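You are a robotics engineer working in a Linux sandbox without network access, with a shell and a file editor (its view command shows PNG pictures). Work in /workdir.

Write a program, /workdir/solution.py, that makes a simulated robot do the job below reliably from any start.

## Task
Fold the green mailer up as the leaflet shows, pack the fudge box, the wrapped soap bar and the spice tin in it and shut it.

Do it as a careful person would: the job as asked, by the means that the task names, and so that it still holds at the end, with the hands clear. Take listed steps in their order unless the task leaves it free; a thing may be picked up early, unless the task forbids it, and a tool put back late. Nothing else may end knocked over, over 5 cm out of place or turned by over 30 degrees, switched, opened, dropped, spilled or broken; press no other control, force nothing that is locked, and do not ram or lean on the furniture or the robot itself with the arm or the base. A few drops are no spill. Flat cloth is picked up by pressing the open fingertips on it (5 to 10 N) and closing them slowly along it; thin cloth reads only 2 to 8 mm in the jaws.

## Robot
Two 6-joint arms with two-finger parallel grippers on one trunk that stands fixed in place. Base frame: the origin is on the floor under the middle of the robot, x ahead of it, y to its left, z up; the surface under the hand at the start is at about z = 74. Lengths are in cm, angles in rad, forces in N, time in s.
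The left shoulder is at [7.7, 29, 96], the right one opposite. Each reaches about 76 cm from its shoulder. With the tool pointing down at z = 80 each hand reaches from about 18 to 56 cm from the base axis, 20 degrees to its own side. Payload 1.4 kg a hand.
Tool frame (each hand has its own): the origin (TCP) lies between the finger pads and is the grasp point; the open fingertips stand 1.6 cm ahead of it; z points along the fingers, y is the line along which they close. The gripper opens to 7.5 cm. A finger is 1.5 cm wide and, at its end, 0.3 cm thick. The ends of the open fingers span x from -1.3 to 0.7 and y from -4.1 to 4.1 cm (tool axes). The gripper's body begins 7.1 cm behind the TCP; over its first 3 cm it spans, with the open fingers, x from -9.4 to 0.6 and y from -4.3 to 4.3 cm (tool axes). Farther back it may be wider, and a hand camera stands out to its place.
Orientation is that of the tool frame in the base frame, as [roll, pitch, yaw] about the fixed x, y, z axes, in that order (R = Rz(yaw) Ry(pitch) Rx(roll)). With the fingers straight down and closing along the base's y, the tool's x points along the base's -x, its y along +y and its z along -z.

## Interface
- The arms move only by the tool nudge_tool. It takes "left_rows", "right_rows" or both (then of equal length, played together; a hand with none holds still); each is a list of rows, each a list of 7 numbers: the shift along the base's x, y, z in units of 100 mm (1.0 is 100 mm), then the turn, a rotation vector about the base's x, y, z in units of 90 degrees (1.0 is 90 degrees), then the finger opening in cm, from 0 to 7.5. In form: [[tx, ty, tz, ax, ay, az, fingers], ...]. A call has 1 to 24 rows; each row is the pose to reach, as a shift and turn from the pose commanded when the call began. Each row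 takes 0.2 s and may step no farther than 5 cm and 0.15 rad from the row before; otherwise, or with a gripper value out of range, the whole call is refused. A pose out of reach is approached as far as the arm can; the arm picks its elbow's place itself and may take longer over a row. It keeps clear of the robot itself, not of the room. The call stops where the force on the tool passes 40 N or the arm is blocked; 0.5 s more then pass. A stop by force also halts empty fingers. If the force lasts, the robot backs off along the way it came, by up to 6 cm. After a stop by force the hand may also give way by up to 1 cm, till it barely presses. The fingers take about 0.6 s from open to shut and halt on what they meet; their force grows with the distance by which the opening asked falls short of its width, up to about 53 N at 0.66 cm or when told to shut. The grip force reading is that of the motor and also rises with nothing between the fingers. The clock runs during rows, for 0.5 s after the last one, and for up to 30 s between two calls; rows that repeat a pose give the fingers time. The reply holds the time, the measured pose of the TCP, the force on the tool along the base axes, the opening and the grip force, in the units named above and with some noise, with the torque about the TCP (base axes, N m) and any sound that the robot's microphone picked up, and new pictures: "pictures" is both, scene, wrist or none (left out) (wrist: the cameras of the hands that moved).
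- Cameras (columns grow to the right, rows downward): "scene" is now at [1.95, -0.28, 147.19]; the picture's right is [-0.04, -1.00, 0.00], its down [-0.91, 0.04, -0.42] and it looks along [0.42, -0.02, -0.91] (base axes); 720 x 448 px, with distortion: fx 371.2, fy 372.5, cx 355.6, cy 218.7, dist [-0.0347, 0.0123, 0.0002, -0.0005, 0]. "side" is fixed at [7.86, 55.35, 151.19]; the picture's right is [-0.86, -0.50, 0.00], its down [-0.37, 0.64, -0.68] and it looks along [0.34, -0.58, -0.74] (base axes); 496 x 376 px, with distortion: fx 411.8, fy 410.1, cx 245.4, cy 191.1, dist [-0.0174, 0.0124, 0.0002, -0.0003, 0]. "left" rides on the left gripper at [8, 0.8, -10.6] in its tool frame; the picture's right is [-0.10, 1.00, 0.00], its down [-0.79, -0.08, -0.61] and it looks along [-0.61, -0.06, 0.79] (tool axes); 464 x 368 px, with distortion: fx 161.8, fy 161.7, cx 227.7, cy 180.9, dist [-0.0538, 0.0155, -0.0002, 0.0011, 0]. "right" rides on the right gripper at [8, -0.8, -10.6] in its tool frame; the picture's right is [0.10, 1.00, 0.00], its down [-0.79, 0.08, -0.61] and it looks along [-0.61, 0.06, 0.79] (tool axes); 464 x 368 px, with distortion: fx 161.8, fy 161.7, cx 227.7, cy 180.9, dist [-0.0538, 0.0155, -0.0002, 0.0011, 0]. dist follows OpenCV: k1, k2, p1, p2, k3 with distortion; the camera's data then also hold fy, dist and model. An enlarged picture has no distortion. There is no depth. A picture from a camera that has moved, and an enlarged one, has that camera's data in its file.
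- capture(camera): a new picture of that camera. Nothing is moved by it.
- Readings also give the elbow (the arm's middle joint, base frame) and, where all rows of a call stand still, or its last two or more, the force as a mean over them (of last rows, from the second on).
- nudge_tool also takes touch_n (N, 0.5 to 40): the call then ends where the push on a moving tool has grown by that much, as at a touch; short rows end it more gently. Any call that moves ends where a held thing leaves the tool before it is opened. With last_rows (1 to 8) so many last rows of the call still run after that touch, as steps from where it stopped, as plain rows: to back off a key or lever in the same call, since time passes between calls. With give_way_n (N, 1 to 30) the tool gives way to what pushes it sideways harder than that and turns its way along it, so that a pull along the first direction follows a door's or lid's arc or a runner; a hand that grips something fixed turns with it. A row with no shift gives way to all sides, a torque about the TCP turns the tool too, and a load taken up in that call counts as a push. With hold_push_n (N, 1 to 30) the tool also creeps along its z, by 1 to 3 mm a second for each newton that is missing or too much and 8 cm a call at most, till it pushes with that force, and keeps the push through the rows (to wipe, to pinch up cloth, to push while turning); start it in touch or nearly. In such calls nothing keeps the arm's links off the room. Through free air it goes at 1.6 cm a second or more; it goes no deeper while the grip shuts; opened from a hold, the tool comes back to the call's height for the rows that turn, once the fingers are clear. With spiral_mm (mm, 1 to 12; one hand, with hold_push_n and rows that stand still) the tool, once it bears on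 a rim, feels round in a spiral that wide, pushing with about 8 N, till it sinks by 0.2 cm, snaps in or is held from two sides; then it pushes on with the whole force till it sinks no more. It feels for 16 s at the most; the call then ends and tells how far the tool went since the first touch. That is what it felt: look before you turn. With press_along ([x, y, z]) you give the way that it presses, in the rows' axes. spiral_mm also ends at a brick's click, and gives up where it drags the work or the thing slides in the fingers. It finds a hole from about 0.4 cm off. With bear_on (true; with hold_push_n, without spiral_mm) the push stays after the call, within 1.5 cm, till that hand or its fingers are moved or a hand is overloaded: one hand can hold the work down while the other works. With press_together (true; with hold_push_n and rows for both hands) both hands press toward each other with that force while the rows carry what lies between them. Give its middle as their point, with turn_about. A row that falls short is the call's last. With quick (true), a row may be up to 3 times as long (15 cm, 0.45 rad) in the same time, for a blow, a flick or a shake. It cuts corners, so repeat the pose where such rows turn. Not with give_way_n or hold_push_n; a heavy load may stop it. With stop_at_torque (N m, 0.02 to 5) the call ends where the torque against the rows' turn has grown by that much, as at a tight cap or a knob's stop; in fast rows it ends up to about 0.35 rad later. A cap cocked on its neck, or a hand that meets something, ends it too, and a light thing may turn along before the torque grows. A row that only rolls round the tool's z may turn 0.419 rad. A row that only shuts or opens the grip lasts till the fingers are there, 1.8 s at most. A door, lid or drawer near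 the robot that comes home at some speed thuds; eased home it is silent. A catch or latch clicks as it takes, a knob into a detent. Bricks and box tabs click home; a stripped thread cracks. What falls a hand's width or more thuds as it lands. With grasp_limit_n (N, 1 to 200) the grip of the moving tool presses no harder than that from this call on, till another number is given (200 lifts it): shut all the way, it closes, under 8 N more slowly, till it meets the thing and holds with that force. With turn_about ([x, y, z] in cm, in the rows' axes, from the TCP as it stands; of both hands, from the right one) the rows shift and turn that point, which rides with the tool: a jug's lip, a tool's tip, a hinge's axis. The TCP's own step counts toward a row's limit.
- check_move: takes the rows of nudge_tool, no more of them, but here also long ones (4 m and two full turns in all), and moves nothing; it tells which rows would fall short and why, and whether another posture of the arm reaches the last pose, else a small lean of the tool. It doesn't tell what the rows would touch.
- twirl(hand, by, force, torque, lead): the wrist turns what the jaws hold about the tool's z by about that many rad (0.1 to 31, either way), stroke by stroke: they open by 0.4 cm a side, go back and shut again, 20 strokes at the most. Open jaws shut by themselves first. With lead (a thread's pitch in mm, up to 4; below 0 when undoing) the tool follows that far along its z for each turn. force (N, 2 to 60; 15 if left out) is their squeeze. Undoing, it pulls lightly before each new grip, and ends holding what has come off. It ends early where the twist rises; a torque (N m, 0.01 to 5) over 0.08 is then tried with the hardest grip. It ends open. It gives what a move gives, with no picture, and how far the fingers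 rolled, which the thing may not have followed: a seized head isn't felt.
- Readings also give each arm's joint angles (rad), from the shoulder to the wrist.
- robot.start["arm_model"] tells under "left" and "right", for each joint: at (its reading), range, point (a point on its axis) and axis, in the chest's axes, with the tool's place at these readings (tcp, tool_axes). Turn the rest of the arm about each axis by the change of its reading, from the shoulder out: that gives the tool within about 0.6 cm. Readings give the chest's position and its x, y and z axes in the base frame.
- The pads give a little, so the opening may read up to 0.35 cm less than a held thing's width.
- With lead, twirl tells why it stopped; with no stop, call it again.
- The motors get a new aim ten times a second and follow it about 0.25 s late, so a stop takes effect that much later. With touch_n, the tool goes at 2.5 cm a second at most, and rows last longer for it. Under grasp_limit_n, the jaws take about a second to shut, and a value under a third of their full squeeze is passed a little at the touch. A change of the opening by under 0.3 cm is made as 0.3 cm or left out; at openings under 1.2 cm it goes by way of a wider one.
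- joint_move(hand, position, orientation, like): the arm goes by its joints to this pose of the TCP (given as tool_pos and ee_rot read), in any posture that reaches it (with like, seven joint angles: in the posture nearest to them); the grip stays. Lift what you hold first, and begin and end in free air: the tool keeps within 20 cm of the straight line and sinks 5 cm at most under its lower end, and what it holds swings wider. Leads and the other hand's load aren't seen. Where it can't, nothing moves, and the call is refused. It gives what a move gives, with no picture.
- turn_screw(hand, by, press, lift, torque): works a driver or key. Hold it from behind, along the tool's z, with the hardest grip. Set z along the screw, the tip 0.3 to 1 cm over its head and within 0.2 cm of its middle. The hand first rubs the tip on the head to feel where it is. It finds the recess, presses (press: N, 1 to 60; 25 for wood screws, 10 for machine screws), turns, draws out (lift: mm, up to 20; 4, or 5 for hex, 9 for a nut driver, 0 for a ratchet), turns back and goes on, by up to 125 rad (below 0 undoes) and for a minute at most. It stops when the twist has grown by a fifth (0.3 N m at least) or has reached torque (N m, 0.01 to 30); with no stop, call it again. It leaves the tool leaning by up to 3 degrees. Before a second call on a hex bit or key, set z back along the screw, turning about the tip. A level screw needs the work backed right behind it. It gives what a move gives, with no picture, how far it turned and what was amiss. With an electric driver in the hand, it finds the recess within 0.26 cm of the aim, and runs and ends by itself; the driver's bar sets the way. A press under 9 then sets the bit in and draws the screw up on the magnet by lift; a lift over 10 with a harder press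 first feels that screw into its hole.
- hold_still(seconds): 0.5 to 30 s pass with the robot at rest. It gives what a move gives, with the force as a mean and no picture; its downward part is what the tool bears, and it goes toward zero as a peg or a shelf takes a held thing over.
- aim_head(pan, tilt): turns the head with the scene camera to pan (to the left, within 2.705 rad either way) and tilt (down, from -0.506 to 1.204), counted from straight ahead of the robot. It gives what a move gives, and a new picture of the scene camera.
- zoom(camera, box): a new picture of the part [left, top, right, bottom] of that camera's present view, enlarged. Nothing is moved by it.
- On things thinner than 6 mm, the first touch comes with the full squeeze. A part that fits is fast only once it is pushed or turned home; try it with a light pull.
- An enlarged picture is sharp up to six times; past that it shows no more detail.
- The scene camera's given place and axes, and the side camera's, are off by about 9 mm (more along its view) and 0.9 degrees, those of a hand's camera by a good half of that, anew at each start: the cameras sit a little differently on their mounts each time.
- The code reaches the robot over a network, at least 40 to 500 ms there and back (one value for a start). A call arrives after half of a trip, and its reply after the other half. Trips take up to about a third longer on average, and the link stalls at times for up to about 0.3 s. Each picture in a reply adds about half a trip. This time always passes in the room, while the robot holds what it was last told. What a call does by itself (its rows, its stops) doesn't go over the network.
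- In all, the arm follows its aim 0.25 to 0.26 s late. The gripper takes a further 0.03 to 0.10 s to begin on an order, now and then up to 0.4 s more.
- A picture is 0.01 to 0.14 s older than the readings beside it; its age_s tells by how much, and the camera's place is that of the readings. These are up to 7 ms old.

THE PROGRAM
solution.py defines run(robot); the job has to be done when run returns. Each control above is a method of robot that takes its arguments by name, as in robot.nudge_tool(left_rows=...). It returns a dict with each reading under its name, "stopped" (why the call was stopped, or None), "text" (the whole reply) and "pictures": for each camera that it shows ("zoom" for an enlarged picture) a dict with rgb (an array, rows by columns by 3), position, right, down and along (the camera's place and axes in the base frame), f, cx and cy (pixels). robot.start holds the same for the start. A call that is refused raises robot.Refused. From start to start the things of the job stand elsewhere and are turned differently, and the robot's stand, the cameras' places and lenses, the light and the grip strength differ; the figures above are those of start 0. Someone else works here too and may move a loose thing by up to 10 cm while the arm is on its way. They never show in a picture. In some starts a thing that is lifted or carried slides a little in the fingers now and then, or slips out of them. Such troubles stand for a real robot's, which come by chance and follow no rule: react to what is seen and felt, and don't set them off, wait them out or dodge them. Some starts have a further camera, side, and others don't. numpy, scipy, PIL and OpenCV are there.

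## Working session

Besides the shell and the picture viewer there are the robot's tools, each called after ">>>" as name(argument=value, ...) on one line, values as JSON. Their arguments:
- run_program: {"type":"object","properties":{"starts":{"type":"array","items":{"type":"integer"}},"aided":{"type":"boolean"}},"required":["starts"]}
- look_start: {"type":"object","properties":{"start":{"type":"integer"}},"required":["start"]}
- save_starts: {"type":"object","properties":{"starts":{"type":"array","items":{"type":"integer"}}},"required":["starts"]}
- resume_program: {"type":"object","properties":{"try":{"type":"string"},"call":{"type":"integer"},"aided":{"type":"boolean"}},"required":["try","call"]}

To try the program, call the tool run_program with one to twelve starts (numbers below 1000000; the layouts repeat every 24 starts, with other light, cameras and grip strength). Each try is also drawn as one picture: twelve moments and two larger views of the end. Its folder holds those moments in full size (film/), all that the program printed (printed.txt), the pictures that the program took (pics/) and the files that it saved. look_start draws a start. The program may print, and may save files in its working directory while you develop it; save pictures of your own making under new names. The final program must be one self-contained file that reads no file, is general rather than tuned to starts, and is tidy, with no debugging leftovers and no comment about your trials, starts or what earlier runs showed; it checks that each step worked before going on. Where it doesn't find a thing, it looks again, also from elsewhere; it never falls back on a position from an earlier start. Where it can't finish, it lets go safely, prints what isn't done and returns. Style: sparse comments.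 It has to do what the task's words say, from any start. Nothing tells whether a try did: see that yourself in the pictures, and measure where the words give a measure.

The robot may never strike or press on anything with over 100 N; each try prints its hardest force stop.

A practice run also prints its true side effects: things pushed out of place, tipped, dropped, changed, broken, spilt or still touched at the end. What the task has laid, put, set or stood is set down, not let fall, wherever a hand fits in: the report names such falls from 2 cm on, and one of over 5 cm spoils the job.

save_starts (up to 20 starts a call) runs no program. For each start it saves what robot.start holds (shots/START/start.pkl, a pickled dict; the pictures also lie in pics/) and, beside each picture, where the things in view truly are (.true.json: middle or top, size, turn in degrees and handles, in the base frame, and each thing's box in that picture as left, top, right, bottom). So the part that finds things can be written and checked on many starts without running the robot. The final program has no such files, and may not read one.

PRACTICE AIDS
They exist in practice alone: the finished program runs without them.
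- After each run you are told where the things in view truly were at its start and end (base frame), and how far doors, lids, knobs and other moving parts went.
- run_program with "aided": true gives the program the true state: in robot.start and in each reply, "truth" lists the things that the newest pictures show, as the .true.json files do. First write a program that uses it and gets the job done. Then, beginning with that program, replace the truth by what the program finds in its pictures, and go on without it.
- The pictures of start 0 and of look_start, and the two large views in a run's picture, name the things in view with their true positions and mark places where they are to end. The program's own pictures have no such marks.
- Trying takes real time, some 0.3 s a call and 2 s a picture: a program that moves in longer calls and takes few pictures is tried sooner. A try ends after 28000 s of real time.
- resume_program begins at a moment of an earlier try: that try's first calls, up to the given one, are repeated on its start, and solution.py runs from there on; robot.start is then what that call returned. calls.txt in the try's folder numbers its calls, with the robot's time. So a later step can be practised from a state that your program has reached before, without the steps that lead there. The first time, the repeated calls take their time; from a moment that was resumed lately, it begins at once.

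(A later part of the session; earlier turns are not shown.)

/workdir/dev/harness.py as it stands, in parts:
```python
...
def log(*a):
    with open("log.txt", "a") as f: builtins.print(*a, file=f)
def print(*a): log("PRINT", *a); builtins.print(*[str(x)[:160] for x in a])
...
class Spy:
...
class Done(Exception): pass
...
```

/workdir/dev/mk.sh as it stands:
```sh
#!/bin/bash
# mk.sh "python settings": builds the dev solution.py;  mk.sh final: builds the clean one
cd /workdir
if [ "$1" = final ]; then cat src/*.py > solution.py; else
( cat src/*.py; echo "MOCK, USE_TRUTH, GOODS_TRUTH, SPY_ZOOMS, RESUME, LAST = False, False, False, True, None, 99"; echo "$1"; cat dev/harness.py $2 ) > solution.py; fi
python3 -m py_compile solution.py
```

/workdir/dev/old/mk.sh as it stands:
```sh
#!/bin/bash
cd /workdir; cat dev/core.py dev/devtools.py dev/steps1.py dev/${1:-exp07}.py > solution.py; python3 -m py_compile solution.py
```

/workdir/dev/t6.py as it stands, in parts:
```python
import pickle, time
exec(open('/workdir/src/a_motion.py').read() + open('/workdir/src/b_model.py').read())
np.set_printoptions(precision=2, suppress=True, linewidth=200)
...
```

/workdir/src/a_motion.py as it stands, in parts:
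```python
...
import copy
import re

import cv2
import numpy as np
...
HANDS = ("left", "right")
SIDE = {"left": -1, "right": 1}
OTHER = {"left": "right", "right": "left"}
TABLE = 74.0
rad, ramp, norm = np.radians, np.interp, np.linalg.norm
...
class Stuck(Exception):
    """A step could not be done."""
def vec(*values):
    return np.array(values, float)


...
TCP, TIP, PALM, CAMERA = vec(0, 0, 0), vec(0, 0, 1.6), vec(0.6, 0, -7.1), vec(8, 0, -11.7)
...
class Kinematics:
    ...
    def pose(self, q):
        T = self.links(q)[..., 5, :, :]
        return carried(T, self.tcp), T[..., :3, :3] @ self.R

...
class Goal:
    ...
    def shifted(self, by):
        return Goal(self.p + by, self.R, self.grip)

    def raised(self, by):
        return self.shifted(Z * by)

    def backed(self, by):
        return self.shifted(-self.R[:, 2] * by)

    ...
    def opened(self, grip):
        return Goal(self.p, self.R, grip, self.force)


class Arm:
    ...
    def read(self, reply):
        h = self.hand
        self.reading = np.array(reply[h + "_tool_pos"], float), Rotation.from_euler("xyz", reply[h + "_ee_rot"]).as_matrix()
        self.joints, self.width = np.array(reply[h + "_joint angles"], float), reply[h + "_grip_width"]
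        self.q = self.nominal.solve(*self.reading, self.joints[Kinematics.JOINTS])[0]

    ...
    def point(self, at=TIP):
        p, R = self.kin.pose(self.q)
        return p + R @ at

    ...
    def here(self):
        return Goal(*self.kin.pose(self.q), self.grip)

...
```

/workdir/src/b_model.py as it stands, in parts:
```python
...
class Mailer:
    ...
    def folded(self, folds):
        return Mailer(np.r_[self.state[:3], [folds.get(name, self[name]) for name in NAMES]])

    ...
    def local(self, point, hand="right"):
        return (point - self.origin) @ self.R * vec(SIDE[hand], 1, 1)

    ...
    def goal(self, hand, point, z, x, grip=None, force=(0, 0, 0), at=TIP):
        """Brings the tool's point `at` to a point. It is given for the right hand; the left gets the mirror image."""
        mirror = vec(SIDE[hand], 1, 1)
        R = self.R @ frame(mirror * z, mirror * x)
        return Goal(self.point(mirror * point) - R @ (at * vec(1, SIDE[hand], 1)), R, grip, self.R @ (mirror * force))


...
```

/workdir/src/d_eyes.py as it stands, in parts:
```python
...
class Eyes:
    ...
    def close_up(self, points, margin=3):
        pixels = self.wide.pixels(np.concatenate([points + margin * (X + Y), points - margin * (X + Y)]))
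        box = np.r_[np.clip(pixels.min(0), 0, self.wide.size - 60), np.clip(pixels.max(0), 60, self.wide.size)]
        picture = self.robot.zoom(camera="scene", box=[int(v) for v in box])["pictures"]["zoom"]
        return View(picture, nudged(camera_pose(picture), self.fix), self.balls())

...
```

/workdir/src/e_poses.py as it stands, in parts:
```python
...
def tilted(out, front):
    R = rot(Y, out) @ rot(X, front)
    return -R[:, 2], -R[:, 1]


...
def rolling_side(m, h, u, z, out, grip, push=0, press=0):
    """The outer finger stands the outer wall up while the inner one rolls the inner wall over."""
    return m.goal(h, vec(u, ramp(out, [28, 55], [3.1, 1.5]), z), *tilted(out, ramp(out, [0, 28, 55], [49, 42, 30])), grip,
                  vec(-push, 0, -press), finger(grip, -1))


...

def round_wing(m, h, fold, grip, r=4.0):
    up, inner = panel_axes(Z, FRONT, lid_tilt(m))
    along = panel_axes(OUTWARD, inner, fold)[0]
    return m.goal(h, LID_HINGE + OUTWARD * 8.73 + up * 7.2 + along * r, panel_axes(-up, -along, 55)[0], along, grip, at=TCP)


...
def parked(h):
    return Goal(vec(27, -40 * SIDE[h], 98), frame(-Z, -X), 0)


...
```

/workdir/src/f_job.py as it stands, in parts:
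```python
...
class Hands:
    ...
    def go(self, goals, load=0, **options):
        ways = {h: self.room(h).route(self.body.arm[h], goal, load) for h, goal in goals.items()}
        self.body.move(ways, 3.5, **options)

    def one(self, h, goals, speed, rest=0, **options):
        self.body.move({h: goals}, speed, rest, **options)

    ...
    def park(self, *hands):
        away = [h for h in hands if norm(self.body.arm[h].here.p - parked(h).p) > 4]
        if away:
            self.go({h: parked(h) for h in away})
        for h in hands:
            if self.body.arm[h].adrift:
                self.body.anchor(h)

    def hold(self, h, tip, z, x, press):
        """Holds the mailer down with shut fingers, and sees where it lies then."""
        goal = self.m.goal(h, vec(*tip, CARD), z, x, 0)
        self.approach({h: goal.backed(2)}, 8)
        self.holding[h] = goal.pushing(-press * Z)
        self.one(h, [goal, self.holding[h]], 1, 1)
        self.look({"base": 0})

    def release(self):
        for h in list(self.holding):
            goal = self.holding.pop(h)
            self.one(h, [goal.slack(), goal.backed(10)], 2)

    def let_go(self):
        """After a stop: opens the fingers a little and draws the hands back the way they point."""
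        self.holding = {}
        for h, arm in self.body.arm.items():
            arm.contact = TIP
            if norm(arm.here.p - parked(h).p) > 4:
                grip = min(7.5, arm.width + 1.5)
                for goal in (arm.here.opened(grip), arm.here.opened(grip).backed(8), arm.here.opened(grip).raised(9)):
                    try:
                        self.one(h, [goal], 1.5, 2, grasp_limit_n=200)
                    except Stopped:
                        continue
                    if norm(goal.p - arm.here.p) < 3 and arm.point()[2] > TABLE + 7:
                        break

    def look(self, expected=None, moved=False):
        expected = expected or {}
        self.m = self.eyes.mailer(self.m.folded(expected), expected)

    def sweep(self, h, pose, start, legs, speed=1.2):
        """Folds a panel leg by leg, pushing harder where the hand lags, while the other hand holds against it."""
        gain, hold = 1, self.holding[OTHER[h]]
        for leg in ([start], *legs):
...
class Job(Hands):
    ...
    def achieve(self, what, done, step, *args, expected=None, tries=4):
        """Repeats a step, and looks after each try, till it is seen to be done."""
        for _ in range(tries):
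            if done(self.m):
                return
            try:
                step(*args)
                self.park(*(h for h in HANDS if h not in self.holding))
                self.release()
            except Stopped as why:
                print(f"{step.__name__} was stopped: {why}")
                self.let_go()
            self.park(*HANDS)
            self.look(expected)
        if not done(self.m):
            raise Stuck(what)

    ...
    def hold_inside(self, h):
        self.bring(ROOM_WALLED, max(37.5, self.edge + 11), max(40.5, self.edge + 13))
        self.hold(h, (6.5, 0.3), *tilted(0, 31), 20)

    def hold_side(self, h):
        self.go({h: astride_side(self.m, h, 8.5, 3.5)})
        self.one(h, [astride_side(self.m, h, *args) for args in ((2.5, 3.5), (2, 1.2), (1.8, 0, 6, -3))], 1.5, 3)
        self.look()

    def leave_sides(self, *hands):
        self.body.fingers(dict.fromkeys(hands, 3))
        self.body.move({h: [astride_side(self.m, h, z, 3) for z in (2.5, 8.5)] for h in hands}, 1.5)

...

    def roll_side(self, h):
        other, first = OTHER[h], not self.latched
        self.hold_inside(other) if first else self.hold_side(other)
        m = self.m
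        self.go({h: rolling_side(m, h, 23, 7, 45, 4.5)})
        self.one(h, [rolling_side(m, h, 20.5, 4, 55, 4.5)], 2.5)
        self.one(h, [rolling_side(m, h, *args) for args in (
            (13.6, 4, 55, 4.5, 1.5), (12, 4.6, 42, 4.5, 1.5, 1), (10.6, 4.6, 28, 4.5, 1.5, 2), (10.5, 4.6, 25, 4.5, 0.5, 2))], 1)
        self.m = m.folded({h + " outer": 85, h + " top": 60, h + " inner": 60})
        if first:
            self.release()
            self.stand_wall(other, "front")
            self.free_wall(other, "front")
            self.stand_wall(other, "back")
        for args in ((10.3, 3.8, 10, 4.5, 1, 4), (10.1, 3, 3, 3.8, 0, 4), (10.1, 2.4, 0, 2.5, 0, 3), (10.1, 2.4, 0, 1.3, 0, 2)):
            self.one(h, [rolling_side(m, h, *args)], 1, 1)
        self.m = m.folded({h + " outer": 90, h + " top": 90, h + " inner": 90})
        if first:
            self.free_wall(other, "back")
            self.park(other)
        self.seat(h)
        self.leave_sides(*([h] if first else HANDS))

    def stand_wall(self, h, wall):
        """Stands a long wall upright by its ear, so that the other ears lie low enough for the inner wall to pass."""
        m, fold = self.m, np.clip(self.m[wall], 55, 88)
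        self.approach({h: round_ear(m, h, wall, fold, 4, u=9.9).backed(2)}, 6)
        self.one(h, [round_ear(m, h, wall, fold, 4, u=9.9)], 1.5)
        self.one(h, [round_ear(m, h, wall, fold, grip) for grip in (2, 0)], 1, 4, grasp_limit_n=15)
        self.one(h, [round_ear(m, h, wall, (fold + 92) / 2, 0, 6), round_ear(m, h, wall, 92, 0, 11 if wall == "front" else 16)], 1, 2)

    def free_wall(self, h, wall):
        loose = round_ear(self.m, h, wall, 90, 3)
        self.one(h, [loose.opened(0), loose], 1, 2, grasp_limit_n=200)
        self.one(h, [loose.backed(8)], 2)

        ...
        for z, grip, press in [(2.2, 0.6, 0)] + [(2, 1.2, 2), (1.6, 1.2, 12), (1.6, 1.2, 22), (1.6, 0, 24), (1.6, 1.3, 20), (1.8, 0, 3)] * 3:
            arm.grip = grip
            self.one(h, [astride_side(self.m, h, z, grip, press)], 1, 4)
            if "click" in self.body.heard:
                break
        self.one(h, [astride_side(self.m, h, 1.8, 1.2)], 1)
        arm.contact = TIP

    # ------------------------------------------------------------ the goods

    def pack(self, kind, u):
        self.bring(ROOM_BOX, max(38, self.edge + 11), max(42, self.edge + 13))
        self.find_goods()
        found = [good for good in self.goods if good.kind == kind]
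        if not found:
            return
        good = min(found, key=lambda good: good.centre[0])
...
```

```bash
cd /workdir && cat > dev/x1.py <<'EOF'

def fine(job, h, tag):
    T = job.body.robot.things; a = job.body.arm[h]; g = lambda n: T[n]["now"] if n in T else np.nan
    O, t, i = g(h + " outer"), g(h + " top"), g(h + " inner")
    u = 9.8 + 6.13 * np.cos(rad(O)) + 0.64 * np.cos(rad(O + t)) + 6.3 * np.cos(rad(O + t + i)); z = 0.15 + 6.13 * np.sin(rad(O)) + 0.64 * np.sin(rad(O + t)) + 6.3 * np.sin(rad(O + t + i))
    R = a.kin.pose(a.q)[1]
    log(f"FINE {tag}: O{O:.1f} T{t:.1f} I{i:.1f} tab u{u:.2f} z{z:.2f} f{g('front'):.1f} b{g('back'):.1f} g{a.width:.2f} F{job.body.robot.last[h + '_gripper_force']} palm{job.m.local(a.point(PALM), h)} tip{job.m.local(a.point(), h)} roll{np.degrees(np.arcsin(R[2, 1])):.0f} fz{job.body.robot.last[h + '_wrist_force'][2]}", "CLICK" * ("click" in job.body.heard))
_note = Spy.note
def note(s, r, name):
    _note(s, r, name)
    if "left_gripper_force" in r: s.last = r
Spy.note = note
def seat(self, h):
    arm = self.body.arm[h]; arm.contact = PALM
    self.eyes.close_up(self.m.point(vec((SIDE[h] * 6, -7, 0), (SIDE[h] * 14, 7, 8))), 2)
    for z, grip, press, out, u, limit in PLAN:
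        arm.grip = grip
        self.one(h, [self.m.goal(h, vec(u, PV, z), *tilted(out, TILT), grip, -press * Z, PALM)], 1, 5, grasp_limit_n=limit); fine(self, h, (z, grip, press, out, u, limit))
        if "click" in self.body.heard: break
    raise Done()
Job.seat = seat
EOF
dev/mk.sh "USE_TRUTH=True; RESUME=('081_start7',13); TILT=53; PV=-3.9; PLAN=[(7,1.5,0,0,9.4,200),(6.6,1.5,10,0,9.4,200),(6.5,1.5,18,0,9.4,200),(6.5,1.5,24,0,9.4,12)]+[(6.5,1.5,24,-a,9.4-a*0.05,12) for a in (3,6,8,10,12,14,16,18)]+[(6.5,1.5,14,-12,8.8,12),(6.5,1.5,28,-12,8.8,12)]" dev/x1.py
```

```text
(no output)
```

>>> resume_program(try="081_start7", call=406, aided=true)

```text
start 7: the program ran to its end; ended at 774 s after 20 calls; force stops 0; side effects: gift box right side is still touched; gift box right inner is still touched; gift box left side is still touched; gift box left roll is still touched; picture: runs/085_start7/film.png
truly, at the start (base frame, cm): green mailer middle [36.7, -3.3, 74.1], turned -53.0 degrees; fudge box middle [35.0, -34.4, 75.0], turned -104.0 degrees; green mailer inside top [37.0, -3.1, 74.3], turned -53.0 degrees; wrapped soap bar middle [49.4, -33.0, 75.0], turned -94.0 degrees; spice tin middle [44.8, 30.7, 75.0], turned -104.0 degrees; green mailer right front ear middle [37.0, -18.1, 74.1], turned to -0.0 degrees (shut 90.0, open 0.0); green mailer front wall middle [29.7, -8.5, 74.1], turned to 0.0 degrees (shut 90.0, open 0.0); green mailer right outer wall middle [44.4, -13.7, 74.1], turned to -0.0 degrees (shut 90.0, open 0.0); green mailer right wall top middle [46.4, -16.4, 74.1], turned to 0.0 degrees (shut 90.0, open 0.0); green mailer left outer wall middle [28.9, 7.0, 74.1], turned to -0.0 degrees (shut 90.0, open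 0.0); green mailer left wall top middle [26.9, 9.7, 74.1], turned to 0.0 degrees (shut 90.0, open 0.0); green mailer right inner wall middle [48.4, -19.1, 74.1], turned to 0.0 degrees (shut 90.0, open 0.0); green mailer left front ear middle [22.6, 1.2, 74.1], turned to -0.0 degrees (shut 90.0, open 0.0); green mailer left inner wall middle [24.9, 12.4, 74.1], turned to 0.0 degrees (shut 90.0, open 0.0); green mailer left back ear middle [36.3, 11.4, 74.1], turned to 0.0 degrees (shut 90.0, open 0.0); green mailer back wall middle [43.6, 1.9, 74.1], turned to -0.0 degrees (shut 90.0, open 0.0)
truly, at the end (base frame, cm): green mailer middle [40.2, 1.4, 74.1], turned -88.0 degrees; fudge box middle [35.0, -34.4, 75.0], turned -104.0 degrees; green mailer inside top [40.6, 1.4, 74.3], turned -88.0 degrees; wrapped soap bar middle [49.4, -33.0, 75.0], turned -94.0 degrees; spice tin middle [44.8, 30.7, 75.0], turned -104.0 degrees; green mailer right inner wall middle [40.6, -7.8, 77.3], turned to 96.4 degrees (shut 90.0, open 0.0); green mailer right outer wall middle [40.6, -8.5, 77.2], turned to 90.4 degrees (shut 90.0, open 0.0); green mailer left inner wall middle [39.9, 10.5, 77.3], turned to 91.0 degrees (shut 90.0, open 0.0); green mailer left outer wall middle [39.8, 11.2, 77.2], turned to 89.6 degrees (shut 90.0, open 0.0); green mailer left back ear middle [43.1, 11.0, 77.1], turned to 89.5 degrees (shut 90.0, open 0.0); green mailer right back ear middle [43.8, -8.0, 77.1], turned to 89.9 degrees (shut 90.0, open 0.0); green mailer right wall top middle [40.6, -8.1, 80.3], turned to 84.1 degrees (shut 90.0, open 0.0); green mailer left wall top middle [39.8, 10.9, 80.3], turned to 89.4 degrees (shut 90.0, open 0.0); green mailer right front ear middle [37.3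, -8.3, 77.2], turned to 89.9 degrees (shut 90.0, open 0.0); green mailer left front ear middle [36.6, 10.7, 77.2], turned to 89.5 degrees (shut 90.0, open 0.0); green mailer right lid wing middle [46.8, -9.3, 85.8], turned to -1.0 degrees (shut 90.0, open 0.0)
truly, parts that move: green mailer right front ear turns from 90 (shut) to 0 (open) degrees: -0 at the start, -0 to 89.9 on the way, 89.9 at the end; green mailer front wall turns from 90 (shut) to 0 (open) degrees: 0 at the start, 0 to 87.8 on the way, 87.8 at the end; green mailer right outer wall turns from 90 (shut) to 0 (open) degrees: -0 at the start, -0 to 90.4 on the way, 90.4 at the end; green mailer right wall top turns from 90 (shut) to 0 (open) degrees: 0 at the start, 0 to 84.4 on the way, 84.1 at the end; green mailer left outer wall turns from 90 (shut) to 0 (open) degrees: -0 at the start, -0 to 90.5 on the way, 89.6 at the end; green mailer left wall top turns from 90 (shut) to 0 (open) degrees: 0 at the start, 0 to 89.4 on the way, 89.4 at the end; green mailer right inner wall turns from 90 (shut) to 0 (open) degrees: 0 at the start, 0 to 96.4 on the way, 96.4 at the end; green mailer left front ear turns from 90 (shut) to 0 (open) degrees: -0 at the start, -0 to 90.3 on the way, 89.5 at the end
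until here
steps 13 t 774
```

```bash
cd /workdir && d=$(ls -d runs/* | tail -1); echo $d; grep -h -E "FINE|>>|PRINT" $d/log.txt | cut -c1-200
```

```text
runs/085_start7
  >>[418] stopped in row 2 (left hand): the held thing left the tool; the commanded pose is now the measured one
FINE (7, 1.5, 0, 0, 9.4, 200): O90.4 T52.5 I121.9 tab u8.68 z0.39 f87.7 b88.3 g1.31 F1.1 palm[ 9.5 -4.2  7.2] tip[9.5 3.1 2.5] roll1 fz6.4 
FINE (6.6, 1.5, 10, 0, 9.4, 200): O89.8 T63.0 I111.8 tab u8.66 z0.30 f87.7 b88.3 g1.33 F1.0 palm[ 9.4 -4.2  7. ] tip[9.5 3.1 2.3] roll1 fz18.7 
FINE (6.5, 1.5, 18, 0, 9.4, 200): O89.6 T70.6 I105.1 tab u8.72 z0.22 f87.7 b88.3 g1.33 F1.0 palm[ 9.5 -4.4  6.7] tip[9.5 3.  2.1] roll2 fz26.5 
FINE (6.5, 1.5, 24, 0, 9.4, 12): O89.6 T70.2 I105.5 tab u8.73 z0.22 f87.7 b88.3 g1.33 F0.7 palm[ 9.7 -4.7  6.2] tip[9.9 2.6 1.5] roll2 fz29.6 
FINE (6.5, 1.5, 24, -3, 9.25, 12): O90.4 T69.0 I106.7 tab u8.73 z0.22 f87.7 b88.3 g1.45 F7.0 palm[ 9.4 -4.5  6.4] tip[9.7 2.7 1.5] roll5 fz29.1 
  >>[426] heard: click, click
FINE (6.5, 1.5, 24, -6, 9.1, 12): O89.6 T88.9 I91.5 tab u9.20 z-0.00 f87.7 b88.3 g1.50 F0.3 palm[ 9.3 -4.4  6.2] tip[9.9 2.9 1.4] roll8 fz25.7 CLICK
PRINT until here
PRINT steps 13 t 774
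```

```bash
cd /workdir
python3 - <<'EOF'
import re
p='/workdir/src/f_job.py'; s=open(p).read()
a=s.index('    def roll_side(self, h):'); b=s.index('    def stand_wall(')
s=s[:a]+'''    def roll_side(self, h):
        other, first = OTHER[h], not self.latched
        self.hold_inside(other) if first else self.hold_side(other)
        m = self.m
        raising = ((20.5, 4, 55, 4.5), (13.6, 4, 55, 4.5, 1.5), (12, 4.6, 42, 4.5, 1.5, 1), (10.6, 4.6, 28, 4.5, 1.5, 2))
        rolling = ((10.3, 3.8, 10, 4.5, 1, 4), (10.1, 3, 3, 3.8, 0, 4), (10.1, 2.4, 0, 2.5, 0, 3), (10.2, 2.4, 0, 1.5, 0, 2))
        self.go({h: rolling_side(m, h, 23, 7, 45, 4.5)})
        self.one(h, [rolling_side(m, h, *raising[0])], 2.5)
        self.one(h, [rolling_side(m, h, *args) for args in raising[1:] + ((10.5, 4.6, 25, 4.5, 0.5, 2),)], 1)
        self.m = m.folded({h + " outer": 85, h + " top": 60, h + " inner": 60})
        if first:
            self.release()
            self.stand_wall(other, "front")
            self.free_wall(other, "front")
            self.stand_wall(other, "back")
        for args in rolling:
            self.one(h, [rolling_side(m, h, *args)], 1, 1)
        self.m = m.folded({h + " outer": 90, h + " top": 90, h + " inner": 90})
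        if first:
            self.free_wall(other, "back")
            self.park(other)
        if self.seat(h):
            return self.leave_sides(*([h] if first else HANDS))
        if first:
            self.hold(other, (6.5, 0.3), *tilted(0, 31), 20)
        self.one(h, [rolling_side(m, h, *args[:4]) for args in (raising + rolling)[::-1]] + [rolling_side(m, h, 25, 7, 45, 4.5)], 1.5)
        self.m = m.folded({h + " top": 35, h + " inner": 70})
        self.park(h)
        self.release() if first else self.leave_sides(other)

'''+s[b:]
a=s.index('    def seat(self, h):'); b=s.index('    # ------------------------------------------------------------ the goods')
s=s[:a]+'''    def seat(self, h):
        """Presses the ridge down with the palm and leans the hand inward, so that the tabs slide into their slots."""
        arm, clicked = self.body.arm[h], False
        arm.contact, arm.grip = PALM, 1.5
        for firmest in (22, 25, 27):
            for leg in ([(7, 0), (6.6, 10), (6.5, 18)], *([(6.5, firmest, lean)] for lean in (0, 3, 5.5, 8, 11, 14))):
                if not clicked:
                    self.one(h, [on_ridge(self.m, h, *args) for args in leg], 1, 4, grasp_limit_n=12)
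                    clicked = "click" in self.body.heard
        self.one(h, [on_ridge(self.m, h, 6.6, 8), on_ridge(self.m, h, 7, 0)], 1, grasp_limit_n=200)
        arm.contact = TIP
        return clicked

'''+s[b:]
a=s.index('    def let_go(self):'); b=s.index('    def look(self')
s=s[:a]+'''    def let_go(self):
        """After a stop: opens the fingers a little and draws the hands back the way they point, a holding one last."""
        order, self.holding = sorted(HANDS, key=lambda h: h in self.holding), {}
        for h in order:
            arm = self.body.arm[h]
            arm.contact = TIP
            if norm(arm.here.p - parked(h).p) > 4:
                loose = arm.here.opened(min(7.5, arm.width + 2))
                for goal in (loose, loose.backed(8), loose.raised(9), loose.shifted(6 * (Z - Y * SIDE[h]))):
                    with suppress(Stopped):
                        self.one(h, [goal], 1.5, 2, grasp_limit_n=200)
                        if goal is not loose and arm.point()[2] > TABLE + 7:
                            break

    def withdraw(self):
        for _ in range(3):
            self.let_go()
            with suppress(Stopped):
                return self.park(*HANDS)
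        raise Stuck("a hand is caught")

'''+s[b:]
s=s.replace('''                self.release()
            except Stopped as why:
                print(f"{step.__name__} was stopped: {why}")
                self.let_go()
            self.park(*HANDS)
            self.look(expected)''','''                self.release()
                self.park(*HANDS)
            except Stopped as why:
                print(f"{step.__name__} was stopped: {why}")
                self.withdraw()
            self.look(expected)''')
open(p,'w').write(s)
p='/workdir/src/e_poses.py'; s=open(p).read()
s=s.replace('''def round_wing(''','''def on_ridge(m, h, z, press, inward=0):
    return m.goal(h, vec(9.4 - inward / 20, -3.9, z), *tilted(-inward, 53), 1.5, -press * Z, PALM)


def round_wing(''')
open(p,'w').write(s)
p='/workdir/src/a_motion.py'; s=open(p).read()
s=s.replace('import re\n','import re\nfrom contextlib import suppress\n')
open(p,'w').write(s)
EOF
dev/mk.sh "USE_TRUTH=True; RESUME=('081_start7',13)"
```

```text
(no output)
```

>>> resume_program(try="081_start7", call=406, aided=true)

```text
start 7: the program ran to its end; ended at 1216 s after 231 calls; force stops 0; side effects: none; picture: runs/086_start7/film.png
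truly, at the start (base frame, cm): green mailer middle [36.7, -3.3, 74.1], turned -53.0 degrees; fudge box middle [35.0, -34.4, 75.0], turned -104.0 degrees; green mailer inside top [37.0, -3.1, 74.3], turned -53.0 degrees; wrapped soap bar middle [49.4, -33.0, 75.0], turned -94.0 degrees; spice tin middle [44.8, 30.7, 75.0], turned -104.0 degrees; green mailer right front ear middle [37.0, -18.1, 74.1], turned to -0.0 degrees (shut 90.0, open 0.0); green mailer front wall middle [29.7, -8.5, 74.1], turned to 0.0 degrees (shut 90.0, open 0.0); green mailer right outer wall middle [44.4, -13.7, 74.1], turned to -0.0 degrees (shut 90.0, open 0.0); green mailer right wall top middle [46.4, -16.4, 74.1], turned to 0.0 degrees (shut 90.0, open 0.0); green mailer left outer wall middle [28.9, 7.0, 74.1], turned to -0.0 degrees (shut 90.0, open 0.0); green mailer left wall top middle [26.9, 9.7, 74.1], turned to 0.0 degrees (shut 90.0, open 0.0); green mailer right inner wall middle [48.4, -19.1, 74.1], turned to 0.0 degrees (shut 90.0, open 0.0); green mailer left front ear middle [22.6, 1.2, 74.1], turned to -0.0 degrees (shut 90.0, open 0.0); green mailer left inner wall middle [24.9, 12.4, 74.1], turned to 0.0 degrees (shut 90.0, open 0.0); green mailer left back ear middle [36.3, 11.4, 74.1], turned to 0.0 degrees (shut 90.0, open 0.0); green mailer back wall middle [43.6, 1.9, 74.1], turned to -0.0 degrees (shut 90.0, open 0.0)
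truly, at the end (base frame, cm): green mailer middle [39.1, -0.2, 74.2], turned -88.0 degrees; fudge box middle [39.8, -5.1, 75.3], turned -178.0 degrees; green mailer inside top [39.5, -0.2, 74.3], turned -88.0 degrees; wrapped soap bar middle [39.7, 4.7, 75.3], turned 3.0 degrees; spice tin middle [39.3, -0.2, 75.3], turned -179.0 degrees; green mailer right lid wing middle [41.7, -10.9, 84.7], turned to 17.9 degrees (shut 90.0, open 0.0); green mailer left lid wing middle [40.9, 10.8, 84.8], turned to 15.5 degrees (shut 90.0, open 0.0); green mailer right wall top middle [39.4, -9.7, 80.2], turned to 94.9 degrees (shut 90.0, open 0.0); green mailer left wall top middle [38.7, 9.3, 80.2], turned to 93.3 degrees (shut 90.0, open 0.0); green mailer right front ear middle [36.3, -9.8, 77.1], turned to 89.5 degrees (shut 90.0, open 0.0); green mailer left front ear middle [35.5, 9.2, 77.1], turned to 89.5 degrees (shut 90.0, open 0.0); green mailer right outer wall middle [39.5, -10.0, 77.2], turned to 89.6 degrees (shut 90.0, open 0.0); green mailer left outer wall middle [38.7, 9.7, 77.2], turned to 89.6 degrees (shut 90.0, open 0.0); green mailer right inner wall middle [39.4, -9.4, 77.2], turned to 85.4 degrees (shut 90.0, open 0.0); green mailer left inner wall middle [38.7, 9.0, 77.2], turned to 86.0 degrees (shut 90.0, open 0.0); green mailer left back ear middle [41.8, 9.4, 77.0], turned to 89.5 degrees (shut 90.0, open 0.0)
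truly, parts that move: green mailer right front ear turns from 90 (shut) to 0 (open) degrees: -0 at the start, -0 to 90 on the way, 89.5 at the end; green mailer front wall turns from 90 (shut) to 0 (open) degrees: 0 at the start, 0 to 89.6 on the way, 89.5 at the end; green mailer right outer wall turns from 90 (shut) to 0 (open) degrees: -0 at the start, -0 to 90.4 on the way, 89.6 at the end; green mailer right wall top turns from 90 (shut) to 0 (open) degrees: 0 at the start, 0 to 95.6 on the way, 94.9 at the end; green mailer left outer wall turns from 90 (shut) to 0 (open) degrees: -0 at the start, -0 to 90.5 on the way, 89.6 at the end; green mailer left wall top turns from 90 (shut) to 0 (open) degrees: 0 at the start, 0 to 94.5 on the way, 93.3 at the end; green mailer right inner wall turns from 90 (shut) to 0 (open) degrees: 0 at the start, 0 to 97.5 on the way, 85.4 at the end; green mailer left front ear turns from 90 (shut) to 0 (open) degrees: -0 at the start, -0 to 92.3 on the way, 89.5 at the end
NOT FINISHED the lid isn't lowered
steps 13 13 14 15 16 17 18 19 19 19 19 t 1215
```

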